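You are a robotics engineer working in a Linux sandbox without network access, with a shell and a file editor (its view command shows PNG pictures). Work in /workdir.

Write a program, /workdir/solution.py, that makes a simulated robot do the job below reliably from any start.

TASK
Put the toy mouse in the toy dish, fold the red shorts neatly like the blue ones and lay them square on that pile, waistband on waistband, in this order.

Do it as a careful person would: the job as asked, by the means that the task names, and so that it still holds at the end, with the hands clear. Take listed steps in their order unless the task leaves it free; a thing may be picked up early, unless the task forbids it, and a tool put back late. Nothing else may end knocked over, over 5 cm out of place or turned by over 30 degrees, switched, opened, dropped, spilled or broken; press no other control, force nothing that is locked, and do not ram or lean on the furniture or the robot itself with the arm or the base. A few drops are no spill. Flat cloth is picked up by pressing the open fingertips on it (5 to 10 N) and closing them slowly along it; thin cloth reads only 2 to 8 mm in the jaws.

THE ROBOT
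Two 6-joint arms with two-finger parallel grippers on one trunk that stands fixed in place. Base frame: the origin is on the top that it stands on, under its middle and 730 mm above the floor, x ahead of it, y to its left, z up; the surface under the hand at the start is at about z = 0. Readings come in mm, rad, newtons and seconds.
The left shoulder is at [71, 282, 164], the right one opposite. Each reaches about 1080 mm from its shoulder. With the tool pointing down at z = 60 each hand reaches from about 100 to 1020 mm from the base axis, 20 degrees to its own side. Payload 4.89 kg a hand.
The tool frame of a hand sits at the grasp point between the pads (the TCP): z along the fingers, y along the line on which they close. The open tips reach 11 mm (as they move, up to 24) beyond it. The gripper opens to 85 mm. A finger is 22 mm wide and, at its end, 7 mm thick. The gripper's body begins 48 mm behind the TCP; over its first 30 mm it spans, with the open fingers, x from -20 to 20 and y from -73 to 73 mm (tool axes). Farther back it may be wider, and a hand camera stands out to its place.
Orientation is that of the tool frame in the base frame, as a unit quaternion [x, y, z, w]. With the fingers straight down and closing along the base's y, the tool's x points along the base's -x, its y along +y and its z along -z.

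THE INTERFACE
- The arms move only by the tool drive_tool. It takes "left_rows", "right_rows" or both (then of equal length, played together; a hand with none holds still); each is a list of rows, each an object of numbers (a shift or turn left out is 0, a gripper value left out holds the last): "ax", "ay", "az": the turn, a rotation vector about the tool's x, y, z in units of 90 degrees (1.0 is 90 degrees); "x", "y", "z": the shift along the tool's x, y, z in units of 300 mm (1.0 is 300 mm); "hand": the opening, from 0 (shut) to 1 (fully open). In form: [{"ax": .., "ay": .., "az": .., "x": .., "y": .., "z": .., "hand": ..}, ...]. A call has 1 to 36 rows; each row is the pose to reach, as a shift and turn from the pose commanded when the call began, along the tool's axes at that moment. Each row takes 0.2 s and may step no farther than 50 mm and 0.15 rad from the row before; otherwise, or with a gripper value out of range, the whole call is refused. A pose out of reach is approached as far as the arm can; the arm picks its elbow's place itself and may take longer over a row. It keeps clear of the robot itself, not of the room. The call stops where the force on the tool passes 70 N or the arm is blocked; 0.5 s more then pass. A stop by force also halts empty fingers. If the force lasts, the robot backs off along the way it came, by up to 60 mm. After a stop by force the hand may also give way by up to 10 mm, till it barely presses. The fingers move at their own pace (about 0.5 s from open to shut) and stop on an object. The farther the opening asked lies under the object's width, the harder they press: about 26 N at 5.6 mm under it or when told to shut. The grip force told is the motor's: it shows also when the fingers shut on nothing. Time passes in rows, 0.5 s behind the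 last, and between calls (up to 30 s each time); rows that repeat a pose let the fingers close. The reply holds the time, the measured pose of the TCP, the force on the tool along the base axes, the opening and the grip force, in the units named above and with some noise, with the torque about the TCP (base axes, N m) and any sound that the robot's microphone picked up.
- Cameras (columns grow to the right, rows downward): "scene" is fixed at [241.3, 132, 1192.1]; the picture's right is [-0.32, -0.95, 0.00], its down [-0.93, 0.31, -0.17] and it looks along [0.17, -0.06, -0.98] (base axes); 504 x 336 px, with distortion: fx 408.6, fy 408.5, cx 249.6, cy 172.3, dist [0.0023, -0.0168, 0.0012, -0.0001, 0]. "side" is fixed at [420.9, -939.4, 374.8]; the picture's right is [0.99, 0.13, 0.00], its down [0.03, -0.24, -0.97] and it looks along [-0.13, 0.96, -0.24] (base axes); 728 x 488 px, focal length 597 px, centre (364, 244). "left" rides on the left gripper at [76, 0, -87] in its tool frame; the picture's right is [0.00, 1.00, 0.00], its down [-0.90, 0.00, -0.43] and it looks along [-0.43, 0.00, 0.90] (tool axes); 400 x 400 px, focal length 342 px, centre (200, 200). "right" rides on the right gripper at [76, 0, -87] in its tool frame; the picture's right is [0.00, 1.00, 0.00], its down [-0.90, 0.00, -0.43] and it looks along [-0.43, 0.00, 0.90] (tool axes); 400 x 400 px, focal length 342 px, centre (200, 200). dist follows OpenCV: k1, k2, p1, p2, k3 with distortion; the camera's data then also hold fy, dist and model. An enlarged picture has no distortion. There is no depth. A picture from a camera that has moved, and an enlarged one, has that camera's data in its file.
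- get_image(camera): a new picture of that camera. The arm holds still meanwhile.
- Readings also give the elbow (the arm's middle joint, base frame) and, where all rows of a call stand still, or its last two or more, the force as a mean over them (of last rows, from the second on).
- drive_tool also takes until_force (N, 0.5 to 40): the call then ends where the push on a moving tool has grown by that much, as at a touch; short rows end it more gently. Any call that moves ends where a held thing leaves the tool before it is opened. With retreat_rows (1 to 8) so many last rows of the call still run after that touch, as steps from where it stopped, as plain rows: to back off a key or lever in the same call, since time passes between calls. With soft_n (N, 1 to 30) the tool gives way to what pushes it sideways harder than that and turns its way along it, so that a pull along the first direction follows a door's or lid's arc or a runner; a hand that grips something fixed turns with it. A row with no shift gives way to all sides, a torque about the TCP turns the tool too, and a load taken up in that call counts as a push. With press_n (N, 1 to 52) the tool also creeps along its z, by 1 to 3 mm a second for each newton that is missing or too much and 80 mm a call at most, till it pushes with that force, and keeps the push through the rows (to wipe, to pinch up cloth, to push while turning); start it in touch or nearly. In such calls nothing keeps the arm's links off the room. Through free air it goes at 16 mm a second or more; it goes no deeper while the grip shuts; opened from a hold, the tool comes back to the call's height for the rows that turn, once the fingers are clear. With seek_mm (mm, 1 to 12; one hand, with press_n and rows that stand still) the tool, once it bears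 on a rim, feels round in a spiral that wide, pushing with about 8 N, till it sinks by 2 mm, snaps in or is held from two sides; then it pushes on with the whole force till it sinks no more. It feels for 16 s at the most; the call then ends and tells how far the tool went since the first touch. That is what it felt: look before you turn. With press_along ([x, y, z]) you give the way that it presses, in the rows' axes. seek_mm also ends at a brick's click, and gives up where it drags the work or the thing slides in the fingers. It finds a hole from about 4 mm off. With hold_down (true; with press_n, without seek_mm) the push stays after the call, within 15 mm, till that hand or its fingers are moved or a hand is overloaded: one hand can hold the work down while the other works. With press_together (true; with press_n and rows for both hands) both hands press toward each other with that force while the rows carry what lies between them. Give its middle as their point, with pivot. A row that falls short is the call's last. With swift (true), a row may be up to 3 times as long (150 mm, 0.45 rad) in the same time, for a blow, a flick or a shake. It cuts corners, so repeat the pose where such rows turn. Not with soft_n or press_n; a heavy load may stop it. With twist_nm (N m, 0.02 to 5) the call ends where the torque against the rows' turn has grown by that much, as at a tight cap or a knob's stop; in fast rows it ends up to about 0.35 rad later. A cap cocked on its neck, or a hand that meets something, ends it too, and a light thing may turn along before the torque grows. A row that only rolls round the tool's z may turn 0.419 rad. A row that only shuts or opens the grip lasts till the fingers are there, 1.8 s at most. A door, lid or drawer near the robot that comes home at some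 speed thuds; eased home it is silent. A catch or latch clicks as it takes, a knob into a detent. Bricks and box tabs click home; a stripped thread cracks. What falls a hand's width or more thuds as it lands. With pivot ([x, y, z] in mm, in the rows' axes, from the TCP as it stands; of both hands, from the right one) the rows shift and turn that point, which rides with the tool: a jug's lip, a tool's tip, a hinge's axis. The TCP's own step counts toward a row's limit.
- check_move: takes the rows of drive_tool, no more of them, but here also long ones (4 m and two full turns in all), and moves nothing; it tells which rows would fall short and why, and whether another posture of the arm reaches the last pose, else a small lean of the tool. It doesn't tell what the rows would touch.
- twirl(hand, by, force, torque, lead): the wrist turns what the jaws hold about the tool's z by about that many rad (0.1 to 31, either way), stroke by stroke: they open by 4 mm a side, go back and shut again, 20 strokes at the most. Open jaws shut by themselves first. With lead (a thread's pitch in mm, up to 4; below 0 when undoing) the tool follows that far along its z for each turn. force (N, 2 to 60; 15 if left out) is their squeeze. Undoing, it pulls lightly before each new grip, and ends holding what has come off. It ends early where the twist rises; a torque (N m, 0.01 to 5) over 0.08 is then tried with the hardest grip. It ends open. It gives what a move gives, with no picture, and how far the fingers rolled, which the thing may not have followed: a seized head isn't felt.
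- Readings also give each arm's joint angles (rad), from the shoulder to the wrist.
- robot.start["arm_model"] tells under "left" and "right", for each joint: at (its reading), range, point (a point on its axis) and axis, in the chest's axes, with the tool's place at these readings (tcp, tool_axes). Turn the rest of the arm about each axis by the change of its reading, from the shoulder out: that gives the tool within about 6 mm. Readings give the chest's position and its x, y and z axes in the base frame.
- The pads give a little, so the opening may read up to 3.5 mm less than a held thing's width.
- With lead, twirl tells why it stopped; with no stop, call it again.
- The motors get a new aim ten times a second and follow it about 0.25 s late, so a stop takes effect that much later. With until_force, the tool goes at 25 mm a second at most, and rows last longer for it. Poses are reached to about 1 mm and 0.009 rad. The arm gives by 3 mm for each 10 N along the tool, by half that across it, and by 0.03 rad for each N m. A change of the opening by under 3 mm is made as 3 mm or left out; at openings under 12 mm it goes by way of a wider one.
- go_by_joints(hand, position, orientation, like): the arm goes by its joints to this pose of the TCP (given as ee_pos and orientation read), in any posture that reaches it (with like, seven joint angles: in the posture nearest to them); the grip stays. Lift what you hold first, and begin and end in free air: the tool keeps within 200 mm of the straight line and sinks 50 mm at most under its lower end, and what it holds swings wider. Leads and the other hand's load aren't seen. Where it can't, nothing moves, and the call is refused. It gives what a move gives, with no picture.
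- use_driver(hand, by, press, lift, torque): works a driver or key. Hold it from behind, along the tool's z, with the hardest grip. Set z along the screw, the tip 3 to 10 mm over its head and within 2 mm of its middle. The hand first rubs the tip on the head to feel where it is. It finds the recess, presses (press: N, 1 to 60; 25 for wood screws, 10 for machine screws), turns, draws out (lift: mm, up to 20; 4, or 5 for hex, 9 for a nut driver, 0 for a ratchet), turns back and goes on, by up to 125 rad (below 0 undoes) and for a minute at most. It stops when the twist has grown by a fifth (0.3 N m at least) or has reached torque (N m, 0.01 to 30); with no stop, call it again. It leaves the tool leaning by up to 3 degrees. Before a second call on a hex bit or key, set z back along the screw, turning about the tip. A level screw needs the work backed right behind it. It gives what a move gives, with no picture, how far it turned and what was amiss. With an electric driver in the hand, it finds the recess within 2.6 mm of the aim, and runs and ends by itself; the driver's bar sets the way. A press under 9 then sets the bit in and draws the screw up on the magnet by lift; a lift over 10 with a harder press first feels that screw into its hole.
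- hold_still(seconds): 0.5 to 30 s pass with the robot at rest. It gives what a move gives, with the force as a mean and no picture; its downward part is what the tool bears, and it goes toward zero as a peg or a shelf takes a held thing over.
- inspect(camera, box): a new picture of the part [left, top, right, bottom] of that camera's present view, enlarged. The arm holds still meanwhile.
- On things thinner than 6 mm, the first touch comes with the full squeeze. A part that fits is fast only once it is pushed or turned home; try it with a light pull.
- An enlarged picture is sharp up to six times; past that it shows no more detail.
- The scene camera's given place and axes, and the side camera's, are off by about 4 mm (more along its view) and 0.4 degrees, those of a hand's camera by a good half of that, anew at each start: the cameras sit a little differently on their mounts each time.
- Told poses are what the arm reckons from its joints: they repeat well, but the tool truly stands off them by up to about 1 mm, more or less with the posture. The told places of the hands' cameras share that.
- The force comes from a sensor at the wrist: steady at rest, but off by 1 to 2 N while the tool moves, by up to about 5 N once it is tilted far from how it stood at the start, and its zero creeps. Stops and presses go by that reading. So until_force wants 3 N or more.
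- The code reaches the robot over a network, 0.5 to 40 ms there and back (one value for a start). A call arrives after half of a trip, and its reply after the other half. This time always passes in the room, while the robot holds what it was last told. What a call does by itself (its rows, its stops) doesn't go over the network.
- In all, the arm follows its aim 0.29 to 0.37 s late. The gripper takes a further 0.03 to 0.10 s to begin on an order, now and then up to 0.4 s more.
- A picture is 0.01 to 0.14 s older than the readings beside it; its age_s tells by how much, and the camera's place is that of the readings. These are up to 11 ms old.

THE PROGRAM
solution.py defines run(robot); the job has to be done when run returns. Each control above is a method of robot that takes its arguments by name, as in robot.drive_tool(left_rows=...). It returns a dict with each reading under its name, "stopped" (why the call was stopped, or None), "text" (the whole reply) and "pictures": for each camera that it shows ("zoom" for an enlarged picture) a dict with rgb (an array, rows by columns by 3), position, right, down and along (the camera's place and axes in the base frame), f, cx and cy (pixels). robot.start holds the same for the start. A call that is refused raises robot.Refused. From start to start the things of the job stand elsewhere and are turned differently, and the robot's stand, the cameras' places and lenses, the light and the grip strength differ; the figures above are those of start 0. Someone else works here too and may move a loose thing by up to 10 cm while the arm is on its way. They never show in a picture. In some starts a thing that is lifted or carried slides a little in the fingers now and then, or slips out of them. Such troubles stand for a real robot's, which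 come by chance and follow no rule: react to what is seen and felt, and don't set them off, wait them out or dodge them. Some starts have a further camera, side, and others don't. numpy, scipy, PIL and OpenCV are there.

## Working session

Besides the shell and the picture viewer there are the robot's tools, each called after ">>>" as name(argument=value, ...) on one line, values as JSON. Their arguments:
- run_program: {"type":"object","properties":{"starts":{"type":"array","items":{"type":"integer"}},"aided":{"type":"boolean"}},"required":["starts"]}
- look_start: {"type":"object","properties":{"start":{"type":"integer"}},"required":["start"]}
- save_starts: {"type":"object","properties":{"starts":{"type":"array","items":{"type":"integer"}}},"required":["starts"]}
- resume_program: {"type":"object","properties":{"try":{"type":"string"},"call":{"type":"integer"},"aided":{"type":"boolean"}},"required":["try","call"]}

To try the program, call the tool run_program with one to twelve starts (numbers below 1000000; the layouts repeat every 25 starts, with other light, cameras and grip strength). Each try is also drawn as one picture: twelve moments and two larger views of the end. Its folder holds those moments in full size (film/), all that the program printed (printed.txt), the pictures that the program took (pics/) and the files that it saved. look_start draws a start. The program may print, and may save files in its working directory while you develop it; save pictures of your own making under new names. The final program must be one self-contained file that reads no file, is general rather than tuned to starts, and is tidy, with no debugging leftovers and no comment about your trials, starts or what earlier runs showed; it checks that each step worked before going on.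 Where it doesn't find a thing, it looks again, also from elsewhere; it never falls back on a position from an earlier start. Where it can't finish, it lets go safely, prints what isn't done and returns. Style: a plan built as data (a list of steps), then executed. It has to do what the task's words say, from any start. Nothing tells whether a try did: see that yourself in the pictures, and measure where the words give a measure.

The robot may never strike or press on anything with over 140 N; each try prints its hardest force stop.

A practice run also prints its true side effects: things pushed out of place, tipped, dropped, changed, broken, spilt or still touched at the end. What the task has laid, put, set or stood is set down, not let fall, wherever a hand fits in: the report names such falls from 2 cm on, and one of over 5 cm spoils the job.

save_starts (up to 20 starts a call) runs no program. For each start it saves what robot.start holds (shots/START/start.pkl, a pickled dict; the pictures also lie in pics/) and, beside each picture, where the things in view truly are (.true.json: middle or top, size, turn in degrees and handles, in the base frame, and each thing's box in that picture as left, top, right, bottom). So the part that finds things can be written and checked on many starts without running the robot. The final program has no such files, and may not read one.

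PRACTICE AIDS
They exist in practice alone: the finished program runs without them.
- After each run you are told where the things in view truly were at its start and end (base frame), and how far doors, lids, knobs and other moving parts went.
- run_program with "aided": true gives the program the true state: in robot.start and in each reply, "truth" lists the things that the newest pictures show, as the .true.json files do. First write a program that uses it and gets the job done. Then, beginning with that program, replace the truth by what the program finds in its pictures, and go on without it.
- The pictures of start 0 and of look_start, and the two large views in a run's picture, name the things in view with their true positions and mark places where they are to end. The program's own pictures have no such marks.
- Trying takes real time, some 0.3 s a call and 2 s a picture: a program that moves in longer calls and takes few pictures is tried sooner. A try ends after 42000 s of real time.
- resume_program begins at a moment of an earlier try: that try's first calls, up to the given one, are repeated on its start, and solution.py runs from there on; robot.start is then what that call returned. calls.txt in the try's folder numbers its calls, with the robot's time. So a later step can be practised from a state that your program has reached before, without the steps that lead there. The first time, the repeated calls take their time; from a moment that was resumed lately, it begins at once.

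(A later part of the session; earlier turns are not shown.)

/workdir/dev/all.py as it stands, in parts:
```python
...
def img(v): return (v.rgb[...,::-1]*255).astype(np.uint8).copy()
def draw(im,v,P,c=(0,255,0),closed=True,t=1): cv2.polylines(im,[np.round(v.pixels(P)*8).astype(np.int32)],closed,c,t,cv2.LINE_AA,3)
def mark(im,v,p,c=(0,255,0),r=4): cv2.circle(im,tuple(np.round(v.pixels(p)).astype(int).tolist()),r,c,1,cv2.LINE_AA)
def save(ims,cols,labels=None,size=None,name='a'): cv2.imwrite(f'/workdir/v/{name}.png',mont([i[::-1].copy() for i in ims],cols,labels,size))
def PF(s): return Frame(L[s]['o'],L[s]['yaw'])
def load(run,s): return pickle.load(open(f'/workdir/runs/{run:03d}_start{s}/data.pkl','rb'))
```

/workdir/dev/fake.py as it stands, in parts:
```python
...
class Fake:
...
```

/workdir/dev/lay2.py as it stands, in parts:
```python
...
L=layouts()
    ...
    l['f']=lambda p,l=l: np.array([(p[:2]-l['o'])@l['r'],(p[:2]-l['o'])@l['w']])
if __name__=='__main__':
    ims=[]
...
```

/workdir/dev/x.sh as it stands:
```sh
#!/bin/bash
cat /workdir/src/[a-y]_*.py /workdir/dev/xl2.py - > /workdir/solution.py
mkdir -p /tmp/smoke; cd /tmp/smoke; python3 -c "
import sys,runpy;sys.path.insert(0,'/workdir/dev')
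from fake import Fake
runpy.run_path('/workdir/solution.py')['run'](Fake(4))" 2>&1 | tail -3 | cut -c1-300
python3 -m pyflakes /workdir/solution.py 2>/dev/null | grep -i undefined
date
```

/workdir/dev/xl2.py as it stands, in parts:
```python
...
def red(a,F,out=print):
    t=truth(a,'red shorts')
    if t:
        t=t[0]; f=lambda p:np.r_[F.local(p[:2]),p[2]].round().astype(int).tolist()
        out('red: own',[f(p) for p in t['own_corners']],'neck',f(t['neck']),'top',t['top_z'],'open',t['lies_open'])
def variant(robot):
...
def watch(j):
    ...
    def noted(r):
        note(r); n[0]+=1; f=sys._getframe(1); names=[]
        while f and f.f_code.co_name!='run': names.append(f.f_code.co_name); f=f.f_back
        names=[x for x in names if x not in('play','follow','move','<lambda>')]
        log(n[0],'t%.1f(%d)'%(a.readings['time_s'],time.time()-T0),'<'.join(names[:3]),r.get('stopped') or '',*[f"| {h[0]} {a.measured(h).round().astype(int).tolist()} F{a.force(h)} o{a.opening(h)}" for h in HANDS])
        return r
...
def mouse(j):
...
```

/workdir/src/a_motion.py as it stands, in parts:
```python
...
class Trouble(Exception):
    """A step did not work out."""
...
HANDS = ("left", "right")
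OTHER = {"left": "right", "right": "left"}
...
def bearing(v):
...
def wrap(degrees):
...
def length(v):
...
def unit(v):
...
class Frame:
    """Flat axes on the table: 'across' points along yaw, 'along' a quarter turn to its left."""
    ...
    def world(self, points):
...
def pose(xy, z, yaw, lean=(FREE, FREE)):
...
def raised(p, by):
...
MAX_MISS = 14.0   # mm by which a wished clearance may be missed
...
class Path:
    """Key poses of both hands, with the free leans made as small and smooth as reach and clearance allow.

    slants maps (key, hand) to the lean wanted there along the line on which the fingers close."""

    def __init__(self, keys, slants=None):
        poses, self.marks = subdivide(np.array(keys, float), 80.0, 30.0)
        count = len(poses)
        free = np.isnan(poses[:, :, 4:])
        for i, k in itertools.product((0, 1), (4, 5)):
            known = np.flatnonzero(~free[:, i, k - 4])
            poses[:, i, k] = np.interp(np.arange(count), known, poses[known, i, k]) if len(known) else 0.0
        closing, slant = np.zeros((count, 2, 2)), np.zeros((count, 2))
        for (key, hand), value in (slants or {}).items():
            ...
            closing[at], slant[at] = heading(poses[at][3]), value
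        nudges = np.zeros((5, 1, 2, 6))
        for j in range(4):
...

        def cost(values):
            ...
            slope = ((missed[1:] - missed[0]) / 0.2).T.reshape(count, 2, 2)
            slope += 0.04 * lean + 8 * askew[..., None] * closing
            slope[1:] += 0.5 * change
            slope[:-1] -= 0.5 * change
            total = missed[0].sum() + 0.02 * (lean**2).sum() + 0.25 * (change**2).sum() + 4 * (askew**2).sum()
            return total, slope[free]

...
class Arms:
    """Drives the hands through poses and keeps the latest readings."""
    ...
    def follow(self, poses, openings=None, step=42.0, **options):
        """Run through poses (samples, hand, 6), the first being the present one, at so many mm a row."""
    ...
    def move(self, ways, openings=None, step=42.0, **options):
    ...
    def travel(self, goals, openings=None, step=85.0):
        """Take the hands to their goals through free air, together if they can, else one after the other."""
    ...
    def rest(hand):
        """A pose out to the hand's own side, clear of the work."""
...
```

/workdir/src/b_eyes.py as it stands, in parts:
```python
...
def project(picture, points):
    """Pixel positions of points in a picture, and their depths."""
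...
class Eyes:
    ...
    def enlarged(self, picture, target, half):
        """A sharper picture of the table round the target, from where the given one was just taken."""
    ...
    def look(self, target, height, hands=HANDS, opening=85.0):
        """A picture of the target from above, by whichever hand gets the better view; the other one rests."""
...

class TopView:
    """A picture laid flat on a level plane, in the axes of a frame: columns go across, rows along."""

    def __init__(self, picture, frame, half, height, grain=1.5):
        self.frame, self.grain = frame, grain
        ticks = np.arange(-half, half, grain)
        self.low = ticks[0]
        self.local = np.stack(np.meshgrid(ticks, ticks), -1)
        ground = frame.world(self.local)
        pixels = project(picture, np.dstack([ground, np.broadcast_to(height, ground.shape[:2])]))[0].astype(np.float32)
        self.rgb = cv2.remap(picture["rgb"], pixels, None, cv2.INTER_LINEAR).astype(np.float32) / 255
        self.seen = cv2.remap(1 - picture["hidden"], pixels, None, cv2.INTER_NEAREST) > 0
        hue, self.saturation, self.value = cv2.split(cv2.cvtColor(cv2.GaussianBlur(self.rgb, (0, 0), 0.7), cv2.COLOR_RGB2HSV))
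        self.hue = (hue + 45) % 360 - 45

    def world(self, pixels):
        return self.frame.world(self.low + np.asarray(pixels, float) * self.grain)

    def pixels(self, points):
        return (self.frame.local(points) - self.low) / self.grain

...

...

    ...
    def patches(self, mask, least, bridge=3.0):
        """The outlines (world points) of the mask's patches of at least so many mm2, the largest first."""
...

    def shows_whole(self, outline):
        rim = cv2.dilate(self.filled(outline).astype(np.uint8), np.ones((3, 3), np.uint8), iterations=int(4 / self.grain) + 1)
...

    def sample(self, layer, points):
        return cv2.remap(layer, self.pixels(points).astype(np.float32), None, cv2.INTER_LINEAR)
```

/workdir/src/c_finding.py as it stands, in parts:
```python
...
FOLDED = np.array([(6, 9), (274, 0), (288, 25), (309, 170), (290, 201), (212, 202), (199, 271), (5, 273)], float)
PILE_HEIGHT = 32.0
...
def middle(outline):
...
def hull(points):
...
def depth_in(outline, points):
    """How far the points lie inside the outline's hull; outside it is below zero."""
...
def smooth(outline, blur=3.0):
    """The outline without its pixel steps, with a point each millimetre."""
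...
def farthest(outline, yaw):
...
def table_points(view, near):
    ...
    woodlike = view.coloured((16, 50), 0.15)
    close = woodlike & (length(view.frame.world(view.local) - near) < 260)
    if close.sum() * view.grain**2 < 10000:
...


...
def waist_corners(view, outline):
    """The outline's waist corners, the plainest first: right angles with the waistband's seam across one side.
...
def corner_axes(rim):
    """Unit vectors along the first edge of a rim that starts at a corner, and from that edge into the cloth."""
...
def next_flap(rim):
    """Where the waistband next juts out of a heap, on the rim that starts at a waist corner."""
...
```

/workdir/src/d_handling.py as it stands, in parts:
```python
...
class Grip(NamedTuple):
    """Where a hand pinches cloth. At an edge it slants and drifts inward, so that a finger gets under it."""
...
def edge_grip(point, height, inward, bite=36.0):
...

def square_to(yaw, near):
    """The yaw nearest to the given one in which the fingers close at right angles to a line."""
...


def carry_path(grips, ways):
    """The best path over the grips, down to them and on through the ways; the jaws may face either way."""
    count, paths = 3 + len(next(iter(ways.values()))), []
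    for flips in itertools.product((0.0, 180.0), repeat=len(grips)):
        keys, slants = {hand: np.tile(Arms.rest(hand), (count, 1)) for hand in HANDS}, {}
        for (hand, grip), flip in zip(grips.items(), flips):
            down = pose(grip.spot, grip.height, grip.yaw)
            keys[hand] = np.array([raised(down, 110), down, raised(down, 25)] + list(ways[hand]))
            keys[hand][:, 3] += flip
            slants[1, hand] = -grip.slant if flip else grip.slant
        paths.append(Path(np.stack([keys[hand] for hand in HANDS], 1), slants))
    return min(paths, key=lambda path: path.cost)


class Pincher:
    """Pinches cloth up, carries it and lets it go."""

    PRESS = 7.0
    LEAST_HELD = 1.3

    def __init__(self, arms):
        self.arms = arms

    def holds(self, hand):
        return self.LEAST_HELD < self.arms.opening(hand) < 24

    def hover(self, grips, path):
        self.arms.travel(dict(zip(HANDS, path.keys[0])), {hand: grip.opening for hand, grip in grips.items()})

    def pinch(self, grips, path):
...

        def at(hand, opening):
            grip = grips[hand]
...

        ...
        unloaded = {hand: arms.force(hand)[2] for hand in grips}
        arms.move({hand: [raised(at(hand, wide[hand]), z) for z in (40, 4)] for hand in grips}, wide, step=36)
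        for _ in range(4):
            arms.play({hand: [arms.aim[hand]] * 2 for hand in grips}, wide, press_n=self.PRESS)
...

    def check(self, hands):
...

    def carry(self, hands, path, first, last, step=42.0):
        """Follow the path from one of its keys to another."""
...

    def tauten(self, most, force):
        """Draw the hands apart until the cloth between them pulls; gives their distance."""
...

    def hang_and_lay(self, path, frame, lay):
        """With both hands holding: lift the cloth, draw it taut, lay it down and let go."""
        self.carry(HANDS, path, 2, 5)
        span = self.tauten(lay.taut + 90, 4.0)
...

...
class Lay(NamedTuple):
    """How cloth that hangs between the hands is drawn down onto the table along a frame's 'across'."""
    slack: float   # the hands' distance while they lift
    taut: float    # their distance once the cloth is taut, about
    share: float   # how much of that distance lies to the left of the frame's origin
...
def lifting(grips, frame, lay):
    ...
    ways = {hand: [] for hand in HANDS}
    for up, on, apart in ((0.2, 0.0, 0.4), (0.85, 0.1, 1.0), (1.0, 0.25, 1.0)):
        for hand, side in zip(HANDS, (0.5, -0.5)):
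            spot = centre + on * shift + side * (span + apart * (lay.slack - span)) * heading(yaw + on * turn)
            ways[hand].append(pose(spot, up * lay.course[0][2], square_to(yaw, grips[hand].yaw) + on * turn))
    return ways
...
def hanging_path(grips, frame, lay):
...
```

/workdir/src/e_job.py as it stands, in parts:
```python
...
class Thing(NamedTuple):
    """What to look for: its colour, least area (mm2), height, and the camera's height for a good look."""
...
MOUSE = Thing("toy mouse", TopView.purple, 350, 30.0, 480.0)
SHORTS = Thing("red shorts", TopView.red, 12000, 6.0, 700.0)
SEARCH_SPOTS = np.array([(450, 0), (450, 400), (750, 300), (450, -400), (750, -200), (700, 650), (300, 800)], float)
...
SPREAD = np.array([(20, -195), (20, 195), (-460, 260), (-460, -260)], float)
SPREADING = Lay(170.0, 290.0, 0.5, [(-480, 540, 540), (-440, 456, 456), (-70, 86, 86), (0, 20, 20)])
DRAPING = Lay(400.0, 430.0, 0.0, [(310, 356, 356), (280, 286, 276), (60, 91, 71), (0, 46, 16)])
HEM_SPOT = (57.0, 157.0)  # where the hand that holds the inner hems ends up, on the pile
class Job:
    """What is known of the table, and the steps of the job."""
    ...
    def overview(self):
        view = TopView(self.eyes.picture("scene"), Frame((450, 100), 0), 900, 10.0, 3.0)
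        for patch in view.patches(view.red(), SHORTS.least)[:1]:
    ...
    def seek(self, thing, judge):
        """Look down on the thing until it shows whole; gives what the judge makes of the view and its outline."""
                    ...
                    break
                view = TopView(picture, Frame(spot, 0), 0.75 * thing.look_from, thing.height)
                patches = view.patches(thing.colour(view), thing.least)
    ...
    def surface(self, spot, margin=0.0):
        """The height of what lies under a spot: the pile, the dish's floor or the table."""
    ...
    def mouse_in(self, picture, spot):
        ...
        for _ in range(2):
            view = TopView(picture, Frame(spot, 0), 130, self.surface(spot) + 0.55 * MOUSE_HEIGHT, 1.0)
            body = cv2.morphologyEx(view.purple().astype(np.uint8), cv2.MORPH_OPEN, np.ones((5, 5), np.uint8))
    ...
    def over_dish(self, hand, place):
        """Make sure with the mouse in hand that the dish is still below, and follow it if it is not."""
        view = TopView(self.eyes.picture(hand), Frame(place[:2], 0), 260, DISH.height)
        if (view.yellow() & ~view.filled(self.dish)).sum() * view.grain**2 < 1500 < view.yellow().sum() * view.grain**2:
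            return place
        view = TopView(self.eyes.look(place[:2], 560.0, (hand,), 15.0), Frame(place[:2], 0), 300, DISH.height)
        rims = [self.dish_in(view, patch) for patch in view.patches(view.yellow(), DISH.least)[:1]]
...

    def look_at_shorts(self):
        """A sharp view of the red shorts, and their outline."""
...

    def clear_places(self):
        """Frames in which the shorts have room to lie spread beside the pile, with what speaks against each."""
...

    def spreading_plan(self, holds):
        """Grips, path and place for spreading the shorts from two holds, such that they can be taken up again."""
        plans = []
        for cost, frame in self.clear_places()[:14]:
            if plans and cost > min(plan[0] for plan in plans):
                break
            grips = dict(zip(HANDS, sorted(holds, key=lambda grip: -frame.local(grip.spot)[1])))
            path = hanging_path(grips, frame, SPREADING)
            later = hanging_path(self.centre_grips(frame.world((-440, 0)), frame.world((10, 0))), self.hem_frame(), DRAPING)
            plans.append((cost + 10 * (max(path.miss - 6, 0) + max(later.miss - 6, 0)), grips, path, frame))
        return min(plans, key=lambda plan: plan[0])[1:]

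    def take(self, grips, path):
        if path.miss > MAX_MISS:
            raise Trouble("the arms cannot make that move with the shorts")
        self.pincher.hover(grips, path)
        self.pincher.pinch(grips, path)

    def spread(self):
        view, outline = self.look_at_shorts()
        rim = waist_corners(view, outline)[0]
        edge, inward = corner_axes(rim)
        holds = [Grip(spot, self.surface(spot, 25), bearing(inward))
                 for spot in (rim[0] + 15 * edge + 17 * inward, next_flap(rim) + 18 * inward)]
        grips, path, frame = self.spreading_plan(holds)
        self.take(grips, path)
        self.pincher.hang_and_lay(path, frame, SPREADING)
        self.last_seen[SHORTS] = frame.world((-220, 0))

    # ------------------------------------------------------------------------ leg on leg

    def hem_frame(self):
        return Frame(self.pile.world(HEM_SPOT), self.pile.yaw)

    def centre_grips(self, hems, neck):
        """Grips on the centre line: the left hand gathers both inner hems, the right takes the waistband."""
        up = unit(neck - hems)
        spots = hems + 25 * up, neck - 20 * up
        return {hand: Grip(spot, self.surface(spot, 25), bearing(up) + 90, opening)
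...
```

View /workdir/v/a.png

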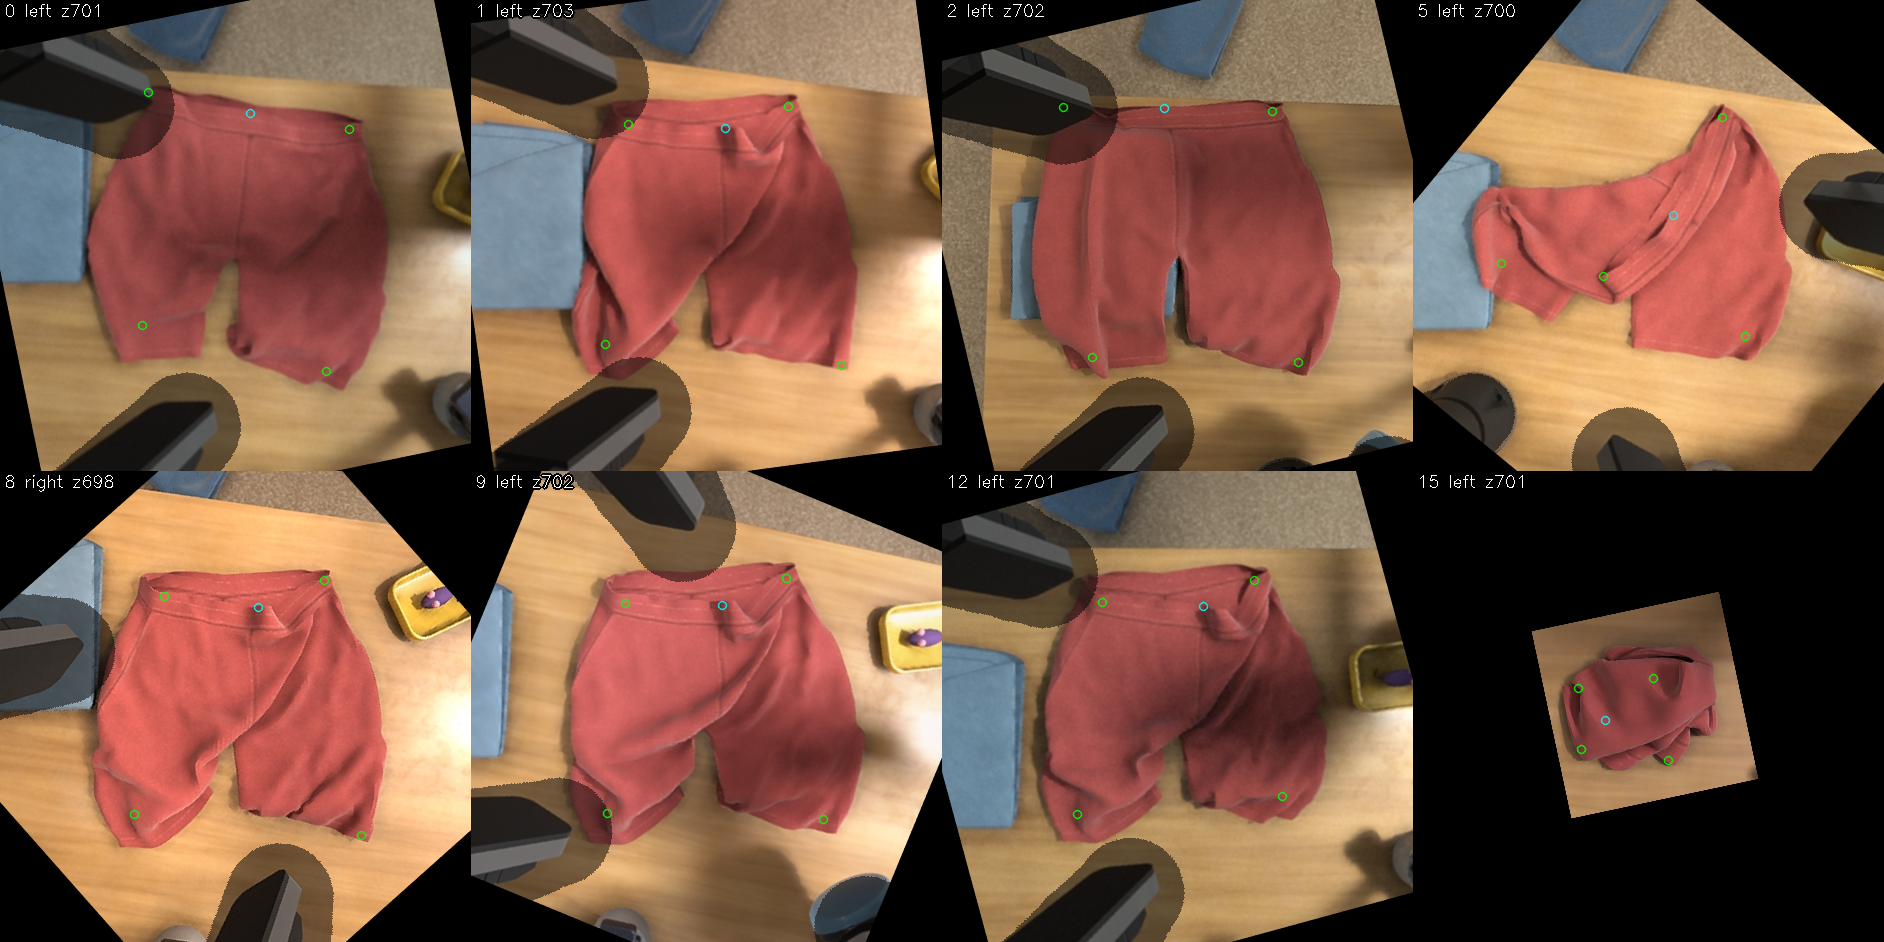

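```bash
cd /workdir; python3 - <<'E'
def sub(f,*pairs):
    s=open(f).read()
    for a,b in zip(pairs[::2],pairs[1::2]):
        assert s.count(a)==1,(f,a,s.count(a)); s=s.replace(a,b)
    open(f,'w').write(s)
open('dev/ed.py','w').write('''def sub(f,*pairs):
    s=open(f).read()
    for a,b in zip(pairs[::2],pairs[1::2]):
        assert s.count(a)==1,(f,a,s.count(a)); s=s.replace(a,b)
    open(f,'w').write(s)
def cut(f,a,b,new):
    s=open(f).read(); i=s.index(a); k=s.index(b,i) if b else len(s); open(f,'w').write(s[:i]+new+s[k:])
''')
exec(open('dev/ed.py').read())
sub('src/a_motion.py',
'''    slants maps (key, hand) to the lean wanted there along the line on which the fingers close."""''',
'''    slants maps the (key, hand) of each pinch to the lean wanted there along the line on which the fingers close."""''',
'''        nudges = np.zeros((5, 1, 2, 6))''','''        upright = 0.02 + 0.6 * length(closing)[..., None]
        nudges = np.zeros((5, 1, 2, 6))''',
'slope += 0.04 * lean + 8','slope += 2 * upright * lean + 8',
'0.02 * (lean**2).sum()','(upright * lean**2).sum()')
cut('src/b_eyes.py','class TopView:','        hue, self.sat','''class TopView:
    """Pictures laid flat on the table, in the axes of a frame: columns go across, rows along.

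    Later pictures fill in what earlier ones do not show; height is a number or a function of the place."""

    def __init__(self, pictures, frame, half, height, grain=1.5):
        self.frame, self.grain = frame, grain
        ticks = np.arange(-half, half, grain)
        self.low = ticks[0]
        self.ground = frame.world(np.stack(np.meshgrid(ticks, ticks), -1))
        shape = self.ground.shape[:2]
        points = np.dstack([self.ground, height(self.ground) if callable(height) else np.full(shape, height)])
        self.rgb, self.seen = np.zeros(shape + (3,), np.float32), np.zeros(shape, bool)
        for picture in pictures:
            pixels = project(picture, points)[0].astype(np.float32)
            shown = cv2.remap(1 - picture["hidden"], pixels, None, cv2.INTER_NEAREST) > 0
            colours = cv2.remap(picture["rgb"], pixels, None, cv2.INTER_LINEAR, borderMode=cv2.BORDER_REPLICATE)
            self.rgb[~self.seen] = colours[~self.seen] / 255
            self.seen |= shown
''')
cut('src/b_eyes.py','    def shows_whole','    def sample','''    def cut_off(self, outline):
        """The points at which the outline only ends because nothing more is seen."""
        unseen = cv2.dilate(np.pad(~self.seen, 1, constant_values=True).astype(np.uint8), np.ones((7, 7), np.uint8))[1:-1, 1:-1]
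        return outline[self.sample(unseen, outline[None])[0] > 0]

''')
sub('src/c_finding.py','view.frame.world(view.local)','view.ground')
cut('src/d_handling.py','def square_to','class Pincher','''def carry_path(grips, ways):
    """The best path down to the grips and on through the ways; the jaws may face either way.

    Its keys 0 to 2 take the first grip and 3 to 5 the second. Grips that lie apart are taken together in 3 to 5."""
    (first, near), (_, far) = list(grips.items())[0], list(grips.items())[-1]
    apart = np.r_[unit(near.spot - far.spot), 0, 0, 0, 0]
    crowded, paths = len(grips) == 2 and length(near.spot - far.spot) < 140, []
    for flips in itertools.product((0.0, 180.0), repeat=len(grips)):
        keys, slants = {hand: np.tile(Arms.rest(hand), (6 + len(ways[first]), 1)) for hand in HANDS}, {}
        for (hand, grip), flip in zip(grips.items(), flips):
            down = pose(grip.spot, grip.height, grip.yaw)
            take = [raised(down, 110), down, raised(down, 25)]
            if crowded and hand == first:
                take += [take[2] + 70 * apart] * 3
            else:
                take = [take[0] - 170 * crowded * apart] * 3 + take
            keys[hand] = np.array(take + list(ways[hand])) + [0, 0, 0, flip, 0, 0]
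            slants[1 if crowded and hand == first else 4, hand] = -grip.slant if flip else grip.slant
        path = Path(np.stack([keys[hand] for hand in HANDS], 1), slants)
        path.turns = [(0, [first]), (3, [OTHER[first]])] if crowded else [(3, list(grips))]
        paths.append(path)
    return min(paths, key=lambda path: path.cost)


''')
cut('src/d_handling.py','    def hover(self, grips','        def at(hand','''    def take(self, grips, path, look):
        """Go to the grips and pinch them; look(hand) is called just before that hand closes."""
        if path.miss > MAX_MISS:
            raise Trouble("the arms cannot make that move with the shorts")
        self.arms.travel(dict(zip(HANDS, path.keys[path.turns[0][0]])), {hand: grip.opening for hand, grip in grips.items()})
        held = []
        for key, hands in path.turns:
            if held:
                self.carry(path, key - 1, key, held)
            self.pinch({hand: grips[hand] for hand in hands}, self.counted(path.keys[key + 1:key + 2])[0], look)
            held += hands

    def counted(self, poses):
        """The poses with their yaws shifted by whole turns to begin where the hands are."""
        poses = np.array(poses)
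        poses[:, :, 3] += 360 * np.round(([self.arms.aim[hand][3] for hand in HANDS] - poses[0, :, 3]) / 360)
        return poses

    def pinch(self, grips, poses, look):
        """From above the grips: press the open fingertips on the cloth, close them along it and lift."""
        arms, posed = self.arms, dict(zip(HANDS, poses))

''')
sub('src/d_handling.py','''        arms.move({hand: [raised(at(hand, wide[hand]), z) for z in (40, 4)] for hand in grips}, wide, step=36)
''','''        arms.move({hand: [raised(at(hand, wide[hand]), z) if hand in grips else posed[hand] for z in (40, 4)]
                   for hand in HANDS}, wide, step=36)
        for hand in grips:
            look(hand)
''')
cut('src/d_handling.py','    def carry(self','    def tauten','''    def carry(self, path, first, last, held, step=42.0):
        """Follow the path from one of its keys to another."""
        self.arms.follow(self.counted(path.poses[path.marks[first]:path.marks[last] + 1]), step=step)
        self.check(held)

''')
sub('src/d_handling.py','self.carry(HANDS, path, 2, 5)','self.carry(path, 5, 8, HANDS)',
'''            ways[hand].append(pose(spot, up * lay.course[0][2], square_to(yaw, grips[hand].yaw) + on * turn))''',
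'''            askew = wrap(2 * (yaw + (0 if grips[hand].slant else 90) - grips[hand].yaw)) / 2
            ways[hand].append(pose(spot, up * lay.course[0][2], grips[hand].yaw + askew + on * turn))''',
'''    for up, on, apart in ((0.2, 0.0, 0.4), (0.85, 0.1, 1.0), (1.0, 0.25, 1.0)):''','''    for up, on in ((0.2, 0.0), (0.85, 0.1), (1.0, 0.25)):''',
'side * (span + apart * (lay.slack - span)) * heading','side * max(span - 10, 180) * heading',
'''    slack: float   # the hands' distance while they lift
''','')
f='src/e_job.py'
sub(f,'''SPREADING = Lay(170.0, 290.0, 0.5, [(-480, 540, 540), (-440, 456, 456), (-70, 86, 86), (0, 20, 20)])
DRAPING = Lay(400.0, 430.0,''','''SPREADING = Lay(320.0, 0.5, [(-500, 540, 540), (-495, 470, 470), (-415, 415, 415), (-70, 80, 80), (0, 20, 20)])
DRAPING = Lay(430.0,''',
'TopView(self.eyes.picture("scene"),','TopView([self.eyes.picture("scene")],',
'TopView(picture, Frame(spot, 0), 130','TopView([picture], Frame(spot, 0), 130',
'TopView(self.eyes.picture(hand), Frame','TopView([self.eyes.picture(hand)], Frame',
'TopView(self.eyes.look(place[:2], 560.0, (hand,), 15.0),','TopView([self.eyes.look(place[:2], 560.0, (hand,), 15.0)],',
'SHORTS = Thing("red shorts", TopView.red, 12000, 6.0, 700.0)','SHORTS = Thing("red shorts", TopView.red, 12000, 6.0, 700.0)',
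'''                view = TopView(picture, Frame(spot, 0), 0.75''','''                view = TopView([picture], Frame(spot, 0), 0.75''')
cut(f,'    def look_at_shorts','    def clear_places','''    def relief(self, places):
        """How high cloth lies at these places."""
        return SHORTS.height + PILE_HEIGHT * np.clip(1 + depth_in(self.pile.world(FOLDED), places) / 40, 0, 1)

    def look_at_shorts(self):
        """A view of the whole of the red shorts, and their outline."""
        def judge(picture, view, outline):
            centre, pictures = middle(hull(outline)), [picture]
            half = length(outline - centre).max() + 25
            if half < 240:
                pictures.insert(0, self.eyes.enlarged(picture, centre, half))
            for _ in range(4):
                view = TopView(pictures, Frame(centre, 0), half + 80, self.relief, 1.0)
                outline = view.patches(view.red(), 0)[0]
                cut = view.cut_off(outline)
                if not len(cut):
                    return view, smooth(outline, 2.0)
                pictures.append(self.eyes.look(cut[len(cut) // 2], SHORTS.look_from - 60))
            return None
        return self.seek(SHORTS, judge)

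''')
cut(f,'    def spreading_plan','    # ------------------------------------------------------------------------ leg on leg','''    def spreading_plan(self, holds):
        """Grips, path and place for spreading the shorts from two holds, such that they can be taken up again."""
        plans = []
        for cost, frame in self.clear_places()[:14]:
            if plans and cost + 10 > min(plan[0] for plan in plans):
                break
            hands = HANDS if frame.local(holds[0].spot)[1] > frame.local(holds[1].spot)[1] else HANDS[::-1]
            grips = dict(zip(hands, holds))
            path = hanging_path(grips, frame, SPREADING)
            later = hanging_path(self.centre_grips(frame.world((-440, 0)), frame.world((10, 0))), self.hem_frame(), DRAPING)
            plans.append((cost + 10 * (max(path.miss - 6, 0) + max(later.miss - 6, 0)), grips, path, frame))
        return min(plans, key=lambda plan: plan[0])[1:]

    def spread_by(self, holds):
        grips, path, frame = self.spreading_plan(holds)
        self.pincher.take(grips, path, self.eyes.picture)
        self.pincher.hang_and_lay(path, frame, SPREADING)
        self.laid, self.last_seen[SHORTS] = frame, frame.world((-220, 0))

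    def open_heap(self):
        view, outline = self.look_at_shorts()
        rim = waist_corners(view, outline)[0]
        edge, inward = corner_axes(rim)
        self.spread_by([Grip(spot, self.surface(spot, 25), bearing(inward))
                        for spot in (next_flap(rim) + 18 * inward, rim[0] + 15 * edge + 17 * inward)])

    def spread_again(self):
        view, outline = self.look_at_shorts()
        ends = [farthest(outline, self.laid.yaw + turn) for turn in (40, -40)]
        band, holds = Frame(ends[1], bearing(ends[0] - ends[1]) - 90), []
        for end, side in zip(ends, (1, -1)):
            local = band.local(outline)
            near = outline[(np.abs(local[:, 0] + 16) < 9) & (length(outline - end) < 70)]
            point = band.world((-18, band.local(farthest(near, band.yaw + 90 * side))[1]))
            holds.append(edge_grip(point, self.surface(point, 10), band.yaw - 90 * side))
        self.spread_by(holds)

''')
sub('dev/xl2.py',"r.get('stopped') or ''","(r.get('stopped') or '')[:60]")
E
cat > /tmp/t.py <<'E'
exec(open('/workdir/dev/all.py').read())
import time
for s in range(25):
    j=Job(Fake(s)); l=L[s]; j.overview(); j.arms.travel({h:Arms.rest(h) for h in HANDS})
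    if os.path.exists(f'runs/024_start{s}/data.pkl'): j.table=pickle.load(open(f'runs/024_start{s}/data.pkl','rb'))['table']
    j.pile=PF(s); j.dish=Frame(l['dish'],l['dyaw']).world([(-75,-55),(75,-55),(75,55),(-75,55)])
    holds=[Grip(l['H'](q),0,l['hang']-16) for q in ((217,6),(259,-79))]
    t=time.time(); grips,path,fr=j.spreading_plan(holds)
    g2,p2,f2=j.spreading_plan([edge_grip(fr.world((0,180*k)),0,fr.yaw-90*k) for k in (1,-1)])
    lean=lambda p,k: length(p.keys[k,:,4:]).round().astype(int).tolist()
    print(s,'t%.0f'%(time.time()-t),'miss %.0f %.0f'%(path.miss,p2.miss),lean(path,1),lean(path,4),lean(p2,4),end=' || ')
E
python3 /tmp/t.py
dev/x.sh <<'E'
def body(j,a):
    mouse(j)
    j.open_heap()
    j.spread_again()
    j.look_at_shorts()
E
```

```text
0 t2 miss 1 1 [0, 1] [14, 0] [10, 10] || 1 t3 miss 1 1 [1, 7] [18, 0] [10, 10] || 2 t3 miss 5 1 [4, 14] [8, 6] [10, 10] || 3 t2 miss 1 1 [0, 0] [17, 2] [10, 10] || 4 t1 miss 0 0 [0, 0] [0, 0] [10, 10] || 5 t2 miss 3 1 [4, 0] [16, 2] [10, 10] || 6 t2 miss 1 1 [0, 0] [10, 0] [10, 10] || 7 t2 miss 1 1 [0, 0] [15, 1] [10, 10] || 8 t2 miss 0 0 [0, 0] [0, 0] [10, 10] || 9 t3 miss 0 0 [0, 0] [0, 0] [10, 10] || 10 t1 miss 0 0 [0, 0] [0, 0] [10, 10] || 11 t2 miss 0 1 [0, 0] [8, 0] [10, 10] || 12 t2 miss 1 1 [0, 0] [10, 0] [10, 10] || 13 t2 miss 1 1 [0, 0] [1, 0] [10, 10] || 14 t3 miss 1 2 [0, 0] [5, 0] [10, 10] || 15 t2 miss 2 1 [0, 2] [7, 0] [10, 10] || 16 t1 miss 3 1 [8, 30] [13, 2] [10, 10] || 17 t2 miss 1 0 [0, 0] [8, 0] [10, 10] || 18 t1 miss 0 0 [0, 0] [0, 0] [10, 10] || 19 t2 miss 0 0 [0, 0] [0, 0] [10, 10] || 20 t4 miss 1 1 [1, 6] [18, 2] [10, 10] || 21 t24 miss 27 5 [1, 15] [19, 23] [10, 13] || 22 t2 miss 0 0 [0, 0] [0, 0] [10, 10] || 23 t1 miss 0 0 [0, 0] [0, 0] [10, 10] || 24 t2 miss 0 0 [0, 0] [2, 0] [10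, 10] || FAILED Trouble('the toy dish was not found') ['mouse', 'survey', 'find_dish', 'seek']
real 1 s
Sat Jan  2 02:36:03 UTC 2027
```

>>> run_program(starts=[0,1,2,5,8,9,12,15], aided=true)

```text
start 0: the program ran to its end; ended at 120 s after 72 calls; force stops 0; side effects: none; picture: runs/027_start0/film.png
truly, at the start (base frame, mm): toy mouse middle [810.0, 319.0, 45.0], turned 82.0 degrees; toy dish top [243.0, -255.0, 4.0], turned 23.0 degrees; red shorts middle [377.0, 170.0, 34.0], its own corners (two of the hem, then the upper outer ends) [[398.0, 128.0, 1.0], [492.0, 218.0, 1.0], [425.0, 297.0, 5.0], [295.0, 224.0, 2.0]], the middle of its top edge [422.0, 234.0, 1.0], 18% lying open
truly, at the end (base frame, mm): toy mouse middle [242.0, -257.0, 17.0], turned 25.0 degrees; toy dish top [243.0, -255.0, 4.0], turned 23.0 degrees; red shorts middle [426.0, 17.0, 14.0], its own corners (two of the hem, then the upper outer ends) [[233.0, 110.0, 2.0], [313.0, -1.0, 1.0], [679.0, 46.0, 1.0], [470.0, 220.0, 10.0]], the middle of its top edge [553.0, 57.0, 2.0], 46% lying open
real 880 s

start 1: the program ran to its end; ended at 57 s after 40 calls; force stops 0; side effects: clean shorts is still touched; picture: runs/027_start1/film.png
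truly, at the start (base frame, mm): toy mouse middle [751.0, 363.0, 45.0], turned 87.0 degrees; toy dish top [285.0, -269.0, 4.0], turned 5.0 degrees; red shorts middle [343.0, 192.0, 34.0], its own corners (two of the hem, then the upper outer ends) [[355.0, 147.0, 1.0], [466.0, 216.0, 1.0], [416.0, 307.0, 5.0], [273.0, 261.0, 2.0]], the middle of its top edge [400.0, 245.0, 1.0], 18% lying open; folded blue shorts middle [719.0, 388.0, 24.0], turned -37.0 degrees; folded blue shorts middle [716.0, 370.0, 8.0], turned -40.0 degrees
truly, at the end (base frame, mm): toy mouse middle [278.0, -270.0, 17.0], turned 5.0 degrees; toy dish top [285.0, -269.0, 4.0], turned 5.0 degrees; red shorts middle [354.0, 223.0, 29.0], its own corners (two of the hem, then the upper outer ends) [[355.0, 147.0, 1.0], [485.0, 226.0, 1.0], [470.0, 333.0, 2.0], [271.0, 263.0, 2.0]], the middle of its top edge [425.0, 269.0, 2.0], 20% lying open; folded blue shorts middle [719.0, 388.0, 24.0], turned -37.0 degrees; folded blue shorts middle [716.0, 370.0, 8.0], turned -40.0 degrees; yarn winder leaflet middle [494.0, 336.0, -228.0], turned 45.0 degrees
FAILED Trouble('a move ended short (out of reach)') ['open_heap', 'spread_by', 'take', 'pinch', 'move', 'follow', 'play']
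real 157 s

start 2: the program ran to its end; ended at 132 s after 76 calls; force stops 0; side effects: none; picture: runs/027_start2/film.png
truly, at the start (base frame, mm): toy mouse middle [659.0, 310.0, 45.0], turned 81.0 degrees; toy dish top [103.0, -188.0, 4.0], turned 58.0 degrees; red shorts middle [276.0, 151.0, 34.0], its own corners (two of the hem, then the upper outer ends) [[299.0, 111.0, 1.0], [388.0, 206.0, 1.0], [316.0, 281.0, 5.0], [191.0, 199.0, 2.0]], the middle of its top edge [317.0, 217.0, 1.0], 18% lying open; folded blue shorts middle [630.0, 338.0, 24.0], turned -43.0 degrees; folded blue shorts middle [627.0, 316.0, 8.0], turned -45.0 degrees
truly, at the end (base frame, mm): toy mouse middle [93.0, -187.0, 17.0], turned -121.0 degrees; toy dish top [103.0, -188.0, 4.0], turned 58.0 degrees; red shorts middle [515.0, 160.0, 22.0], its own corners (two of the hem, then the upper outer ends) [[283.0, 65.0, 3.0], [367.0, 162.0, 1.0], [764.0, 279.0, 43.0], [483.0, 363.0, 48.0]], the middle of its top edge [658.0, 294.0, 34.0], 47% lying open
real 1067 s

start 5: the program ran to its end; ended at 112 s after 70 calls; force stops 0; side effects: clean shorts is still touched; picture: runs/027_start5/film.png
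truly, at the start (base frame, mm): toy mouse middle [387.0, 570.0, 45.0], turned 133.0 degrees; toy dish top [461.0, -193.0, 4.0], turned 77.0 degrees; red shorts middle [326.0, 190.0, 34.0], its own corners (two of the hem, then the upper outer ends) [[373.0, 187.0, 1.0], [344.0, 314.0, 1.0], [242.0, 297.0, 5.0], [238.0, 147.0, 2.0]], the middle of its top edge [295.0, 262.0, 1.0], 18% lying open; toy dish middle [461.0, -193.0, 15.0], turned 77.0 degrees
truly, at the end (base frame, mm): toy mouse middle [458.0, -199.0, 17.0], turned -103.0 degrees; toy dish top [461.0, -193.0, 4.0], turned 77.0 degrees; red shorts middle [486.0, 176.0, 17.0], its own corners (two of the hem, then the upper outer ends) [[442.0, 29.0, 2.0], [440.0, 293.0, 6.0], [447.0, 359.0, 9.0], [275.0, 169.0, 12.0]], the middle of its top edge [402.0, 294.0, 3.0], 39% lying open; folded blue shorts middle [357.0, 549.0, 8.0], turned 7.0 degrees; folded blue shorts middle [346.0, 564.0, 24.0], turned 9.0 degrees; toy dish middle [461.0, -193.0, 15.0], turned 77.0 degrees
trouble the jaws missed the mouse
FAILED Trouble('a move ended short (stopped in row 4 (left hand): the held thing left the tool; the commanded pose is now the measured one)') ['spread_again', 'spread_by', 'take', 'pinch', 'play']
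real 704 s

start 8: the program ran to its end; ended at 127 s after 69 calls; force stops 0; side effects: none; picture: runs/027_start8/film.png
truly, at the start (base frame, mm): toy mouse middle [566.0, 360.0, 45.0], turned 133.0 degrees; toy dish top [662.0, -345.0, 4.0], turned 123.0 degrees; red shorts middle [354.0, -32.0, 34.0], its own corners (two of the hem, then the upper outer ends) [[396.0, -51.0, 1.0], [414.0, 78.0, 1.0], [312.0, 98.0, 5.0], [256.0, -41.0, 2.0]], the middle of its top edge [349.0, 46.0, 1.0], 18% lying open; toy dish middle [662.0, -345.0, 15.0], turned 123.0 degrees; folded blue shorts middle [526.0, 355.0, 24.0], turned 9.0 degrees; folded blue shorts middle [536.0, 339.0, 8.0], turned 6.0 degrees
truly, at the end (base frame, mm): toy mouse middle [658.0, -345.0, 17.0], turned 124.0 degrees; toy dish top [662.0, -345.0, 4.0], turned 123.0 degrees; red shorts middle [517.0, -117.0, 13.0], its own corners (two of the hem, then the upper outer ends) [[407.0, -301.0, 1.0], [510.0, -239.0, 1.0], [602.0, 152.0, 11.0], [337.0, 1.0, 10.0]], the middle of its top edge [506.0, 83.0, 2.0], 46% lying open
real 1022 s

start 9: the program ran to its end; ended at 129 s after 73 calls; force stops 0; side effects: none; picture: runs/027_start9/film.png
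truly, at the start (base frame, mm): toy mouse middle [423.0, 424.0, 45.0], turned 136.0 degrees; toy dish top [600.0, -395.0, 4.0], turned 109.0 degrees; red shorts middle [337.0, 25.0, 34.0], its own corners (two of the hem, then the upper outer ends) [[382.0, 12.0, 1.0], [379.0, 142.0, 1.0], [275.0, 146.0, 5.0], [242.0, 0.0, 2.0]], the middle of its top edge [320.0, 101.0, 1.0], 18% lying open; folded blue shorts middle [383.0, 417.0, 24.0], turned 12.0 degrees; folded blue shorts middle [392.0, 403.0, 8.0], turned 9.0 degrees; toy dish middle [600.0, -395.0, 15.0], turned 109.0 degrees
truly, at the end (base frame, mm): toy mouse middle [599.0, -393.0, 17.0], turned 107.0 degrees; toy dish top [600.0, -395.0, 4.0], turned 109.0 degrees; red shorts middle [482.0, -48.0, 12.0], its own corners (two of the hem, then the upper outer ends) [[360.0, -208.0, 2.0], [425.0, -194.0, 4.0], [536.0, 223.0, 11.0], [301.0, 59.0, 11.0]], the middle of its top edge [457.0, 149.0, 2.0], 47% lying open
real 995 s

start 12: the program ran to its end; ended at 132 s after 76 calls; force stops 0; side effects: none; picture: runs/027_start12/film.png
truly, at the start (base frame, mm): toy mouse middle [760.0, 404.0, 45.0], turned 79.0 degrees; toy dish top [253.0, -184.0, 4.0], turned 52.0 degrees; red shorts middle [456.0, 170.0, 34.0], its own corners (two of the hem, then the upper outer ends) [[481.0, 130.0, 1.0], [566.0, 229.0, 1.0], [490.0, 301.0, 5.0], [368.0, 214.0, 2.0]], the middle of its top edge [494.0, 238.0, 1.0], 18% lying open; toy dish middle [253.0, -184.0, 15.0], turned 52.0 degrees; folded blue shorts middle [731.0, 434.0, 24.0], turned -45.0 degrees; folded blue shorts middle [728.0, 410.0, 8.0], turned -47.0 degrees
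truly, at the end (base frame, mm): toy mouse middle [250.0, -182.0, 17.0], turned -128.0 degrees; toy dish top [253.0, -184.0, 4.0], turned 52.0 degrees; red shorts middle [465.0, 31.0, 17.0], its own corners (two of the hem, then the upper outer ends) [[276.0, 19.0, 2.0], [651.0, 87.0, 2.0], [453.0, 203.0, 6.0], [399.0, 160.0, 1.0]], the middle of its top edge [416.0, 29.0, 1.0], 42% lying open
real 1067 s

start 15: the program ran to its end; ended at 100 s after 64 calls; force stops 0; side effects: clean shorts is still touched; picture: runs/027_start15/film.png
truly, at the start (base frame, mm): toy mouse middle [671.0, 369.0, 45.0], turned 82.0 degrees; toy dish top [270.0, -237.0, 4.0], turned 22.0 degrees; red shorts middle [315.0, 138.0, 34.0], its own corners (two of the hem, then the upper outer ends) [[344.0, 101.0, 1.0], [418.0, 207.0, 1.0], [337.0, 272.0, 5.0], [224.0, 174.0, 2.0]], the middle of its top edge [347.0, 209.0, 1.0], 18% lying open; folded blue shorts middle [641.0, 397.0, 24.0], turned -42.0 degrees; folded blue shorts middle [638.0, 375.0, 8.0], turned -44.0 degrees; toy dish middle [270.0, -237.0, 15.0], turned 22.0 degrees
truly, at the end (base frame, mm): toy mouse middle [272.0, -241.0, 17.0], turned 22.0 degrees; toy dish top [270.0, -237.0, 4.0], turned 22.0 degrees; red shorts middle [668.0, 74.0, 120.0], its own corners (two of the hem, then the upper outer ends) [[561.0, -26.0, 4.0], [706.0, 169.0, 388.0], [739.0, 236.0, 79.0], [555.0, 32.0, 4.0]], the middle of its top edge [695.0, 63.0, 15.0], 21% lying open
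FAILED Trouble('a move ended short (stopped in row 12 (right hand): the held thing left the tool; the commanded pose is now the measured one)') ['spread_again', 'spread_by', 'hang_and_lay', 'carry', 'follow', 'play']
real 633 s
```

```bash
cd /workdir; cat > dev/views.py <<'E'
# views.py RUN [cols] : every shorts view of every start of a run, in the pile's frame
exec(open('/workdir/dev/all.py').read())
def views(run,s):
    d=load(run,s); j=Job.__new__(Job); j.pile=Frame(*d['pile']); j.dish=d['dish']; j.table=d['table']; groups=[]
    for p in d['pics']:
        if 'look_at_shorts' not in p['by']: continue
        if 'judge' not in p['by']: groups.append([p])
        elif p['f']>400: groups[-1].insert(0,p)
        else: groups[-1].append(p)
    return j,groups
def starts(run): return sorted(int(f.split('start')[1]) for f in glob.glob(f'/workdir/runs/{run:03d}_start*'))
if __name__=='__main__':
    run=int(sys.argv[1]); pick=[int(x) for x in sys.argv[2].split(',')]; cols=int(sys.argv[3]); half=float(sys.argv[4]) if len(sys.argv)>4 else 330
    ims=[];lab=[]
    for k in pick:
      for s in starts(run):
        j,G=views(run,s)
        if k>=len(G): continue
        g=G[k]; t=[p['truth'] for p in g if p['truth']]; t=t[0] if t else None
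        v=TopView(g,Frame(j.pile.world((150,-150)),0),600,j.relief,3); c=middle(hull(v.patches(v.red(),0)[0]))
        v=TopView(g,Frame(c,j.pile.yaw-90),half,j.relief,2*half/(1880//cols if cols>4 else 400)); im=img(v); im[~v.seen]//=2
        draw(im,v,j.pile.world([(0,0),(317,0),(317,278),(0,278)]),(255,255,255))
        if t:
            for q in t['own_corners']: mark(im,v,q[:2])
            mark(im,v,t['neck'][:2],(255,255,0))
        ims.append(im); lab.append(f"{s}:{k}")
    save(ims,cols,lab)
E
python3 dev/views.py 27 1,2 8; for s in 0 1 2 5 8 9 12 15; do echo -n "$s: "; grep -E "^[0-9]+ t[^ ]* (tauten)" -A1 runs/027_start$s/log.txt | grep hang_and | sed -E 's/.*\| l (\[[^]]*\]) F\[[^]]*\] (o[0-9.]+) \| r (\[[^]]*\]) F\[[^]]*\] (o[0-9.]+)/\2 \4/' | tr '\n' ';'; echo; done
```

```text
0: o4.0 o4.3;o4.0 o5.0;o9.6 o2.3;o9.6 o2.3;
1: 
2: o4.0 o5.2;o4.0 o4.8;o2.4 o6.0;o2.4 o6.0;
5: o4.3 o4.7;o4.3 o5.3;
8: o4.8 o4.4;o4.4 o4.4;o2.4 o5.3;o2.4 o5.3;
9: o4.3 o5.3;o4.0 o5.3;o4.0 o4.3;o4.0 o4.3;
12: o4.3 o6.4;o4.3 o6.4;o2.0 o3.5;o2.0 o3.5;
15: o3.2 o4.4;o3.2 o4.4;
```

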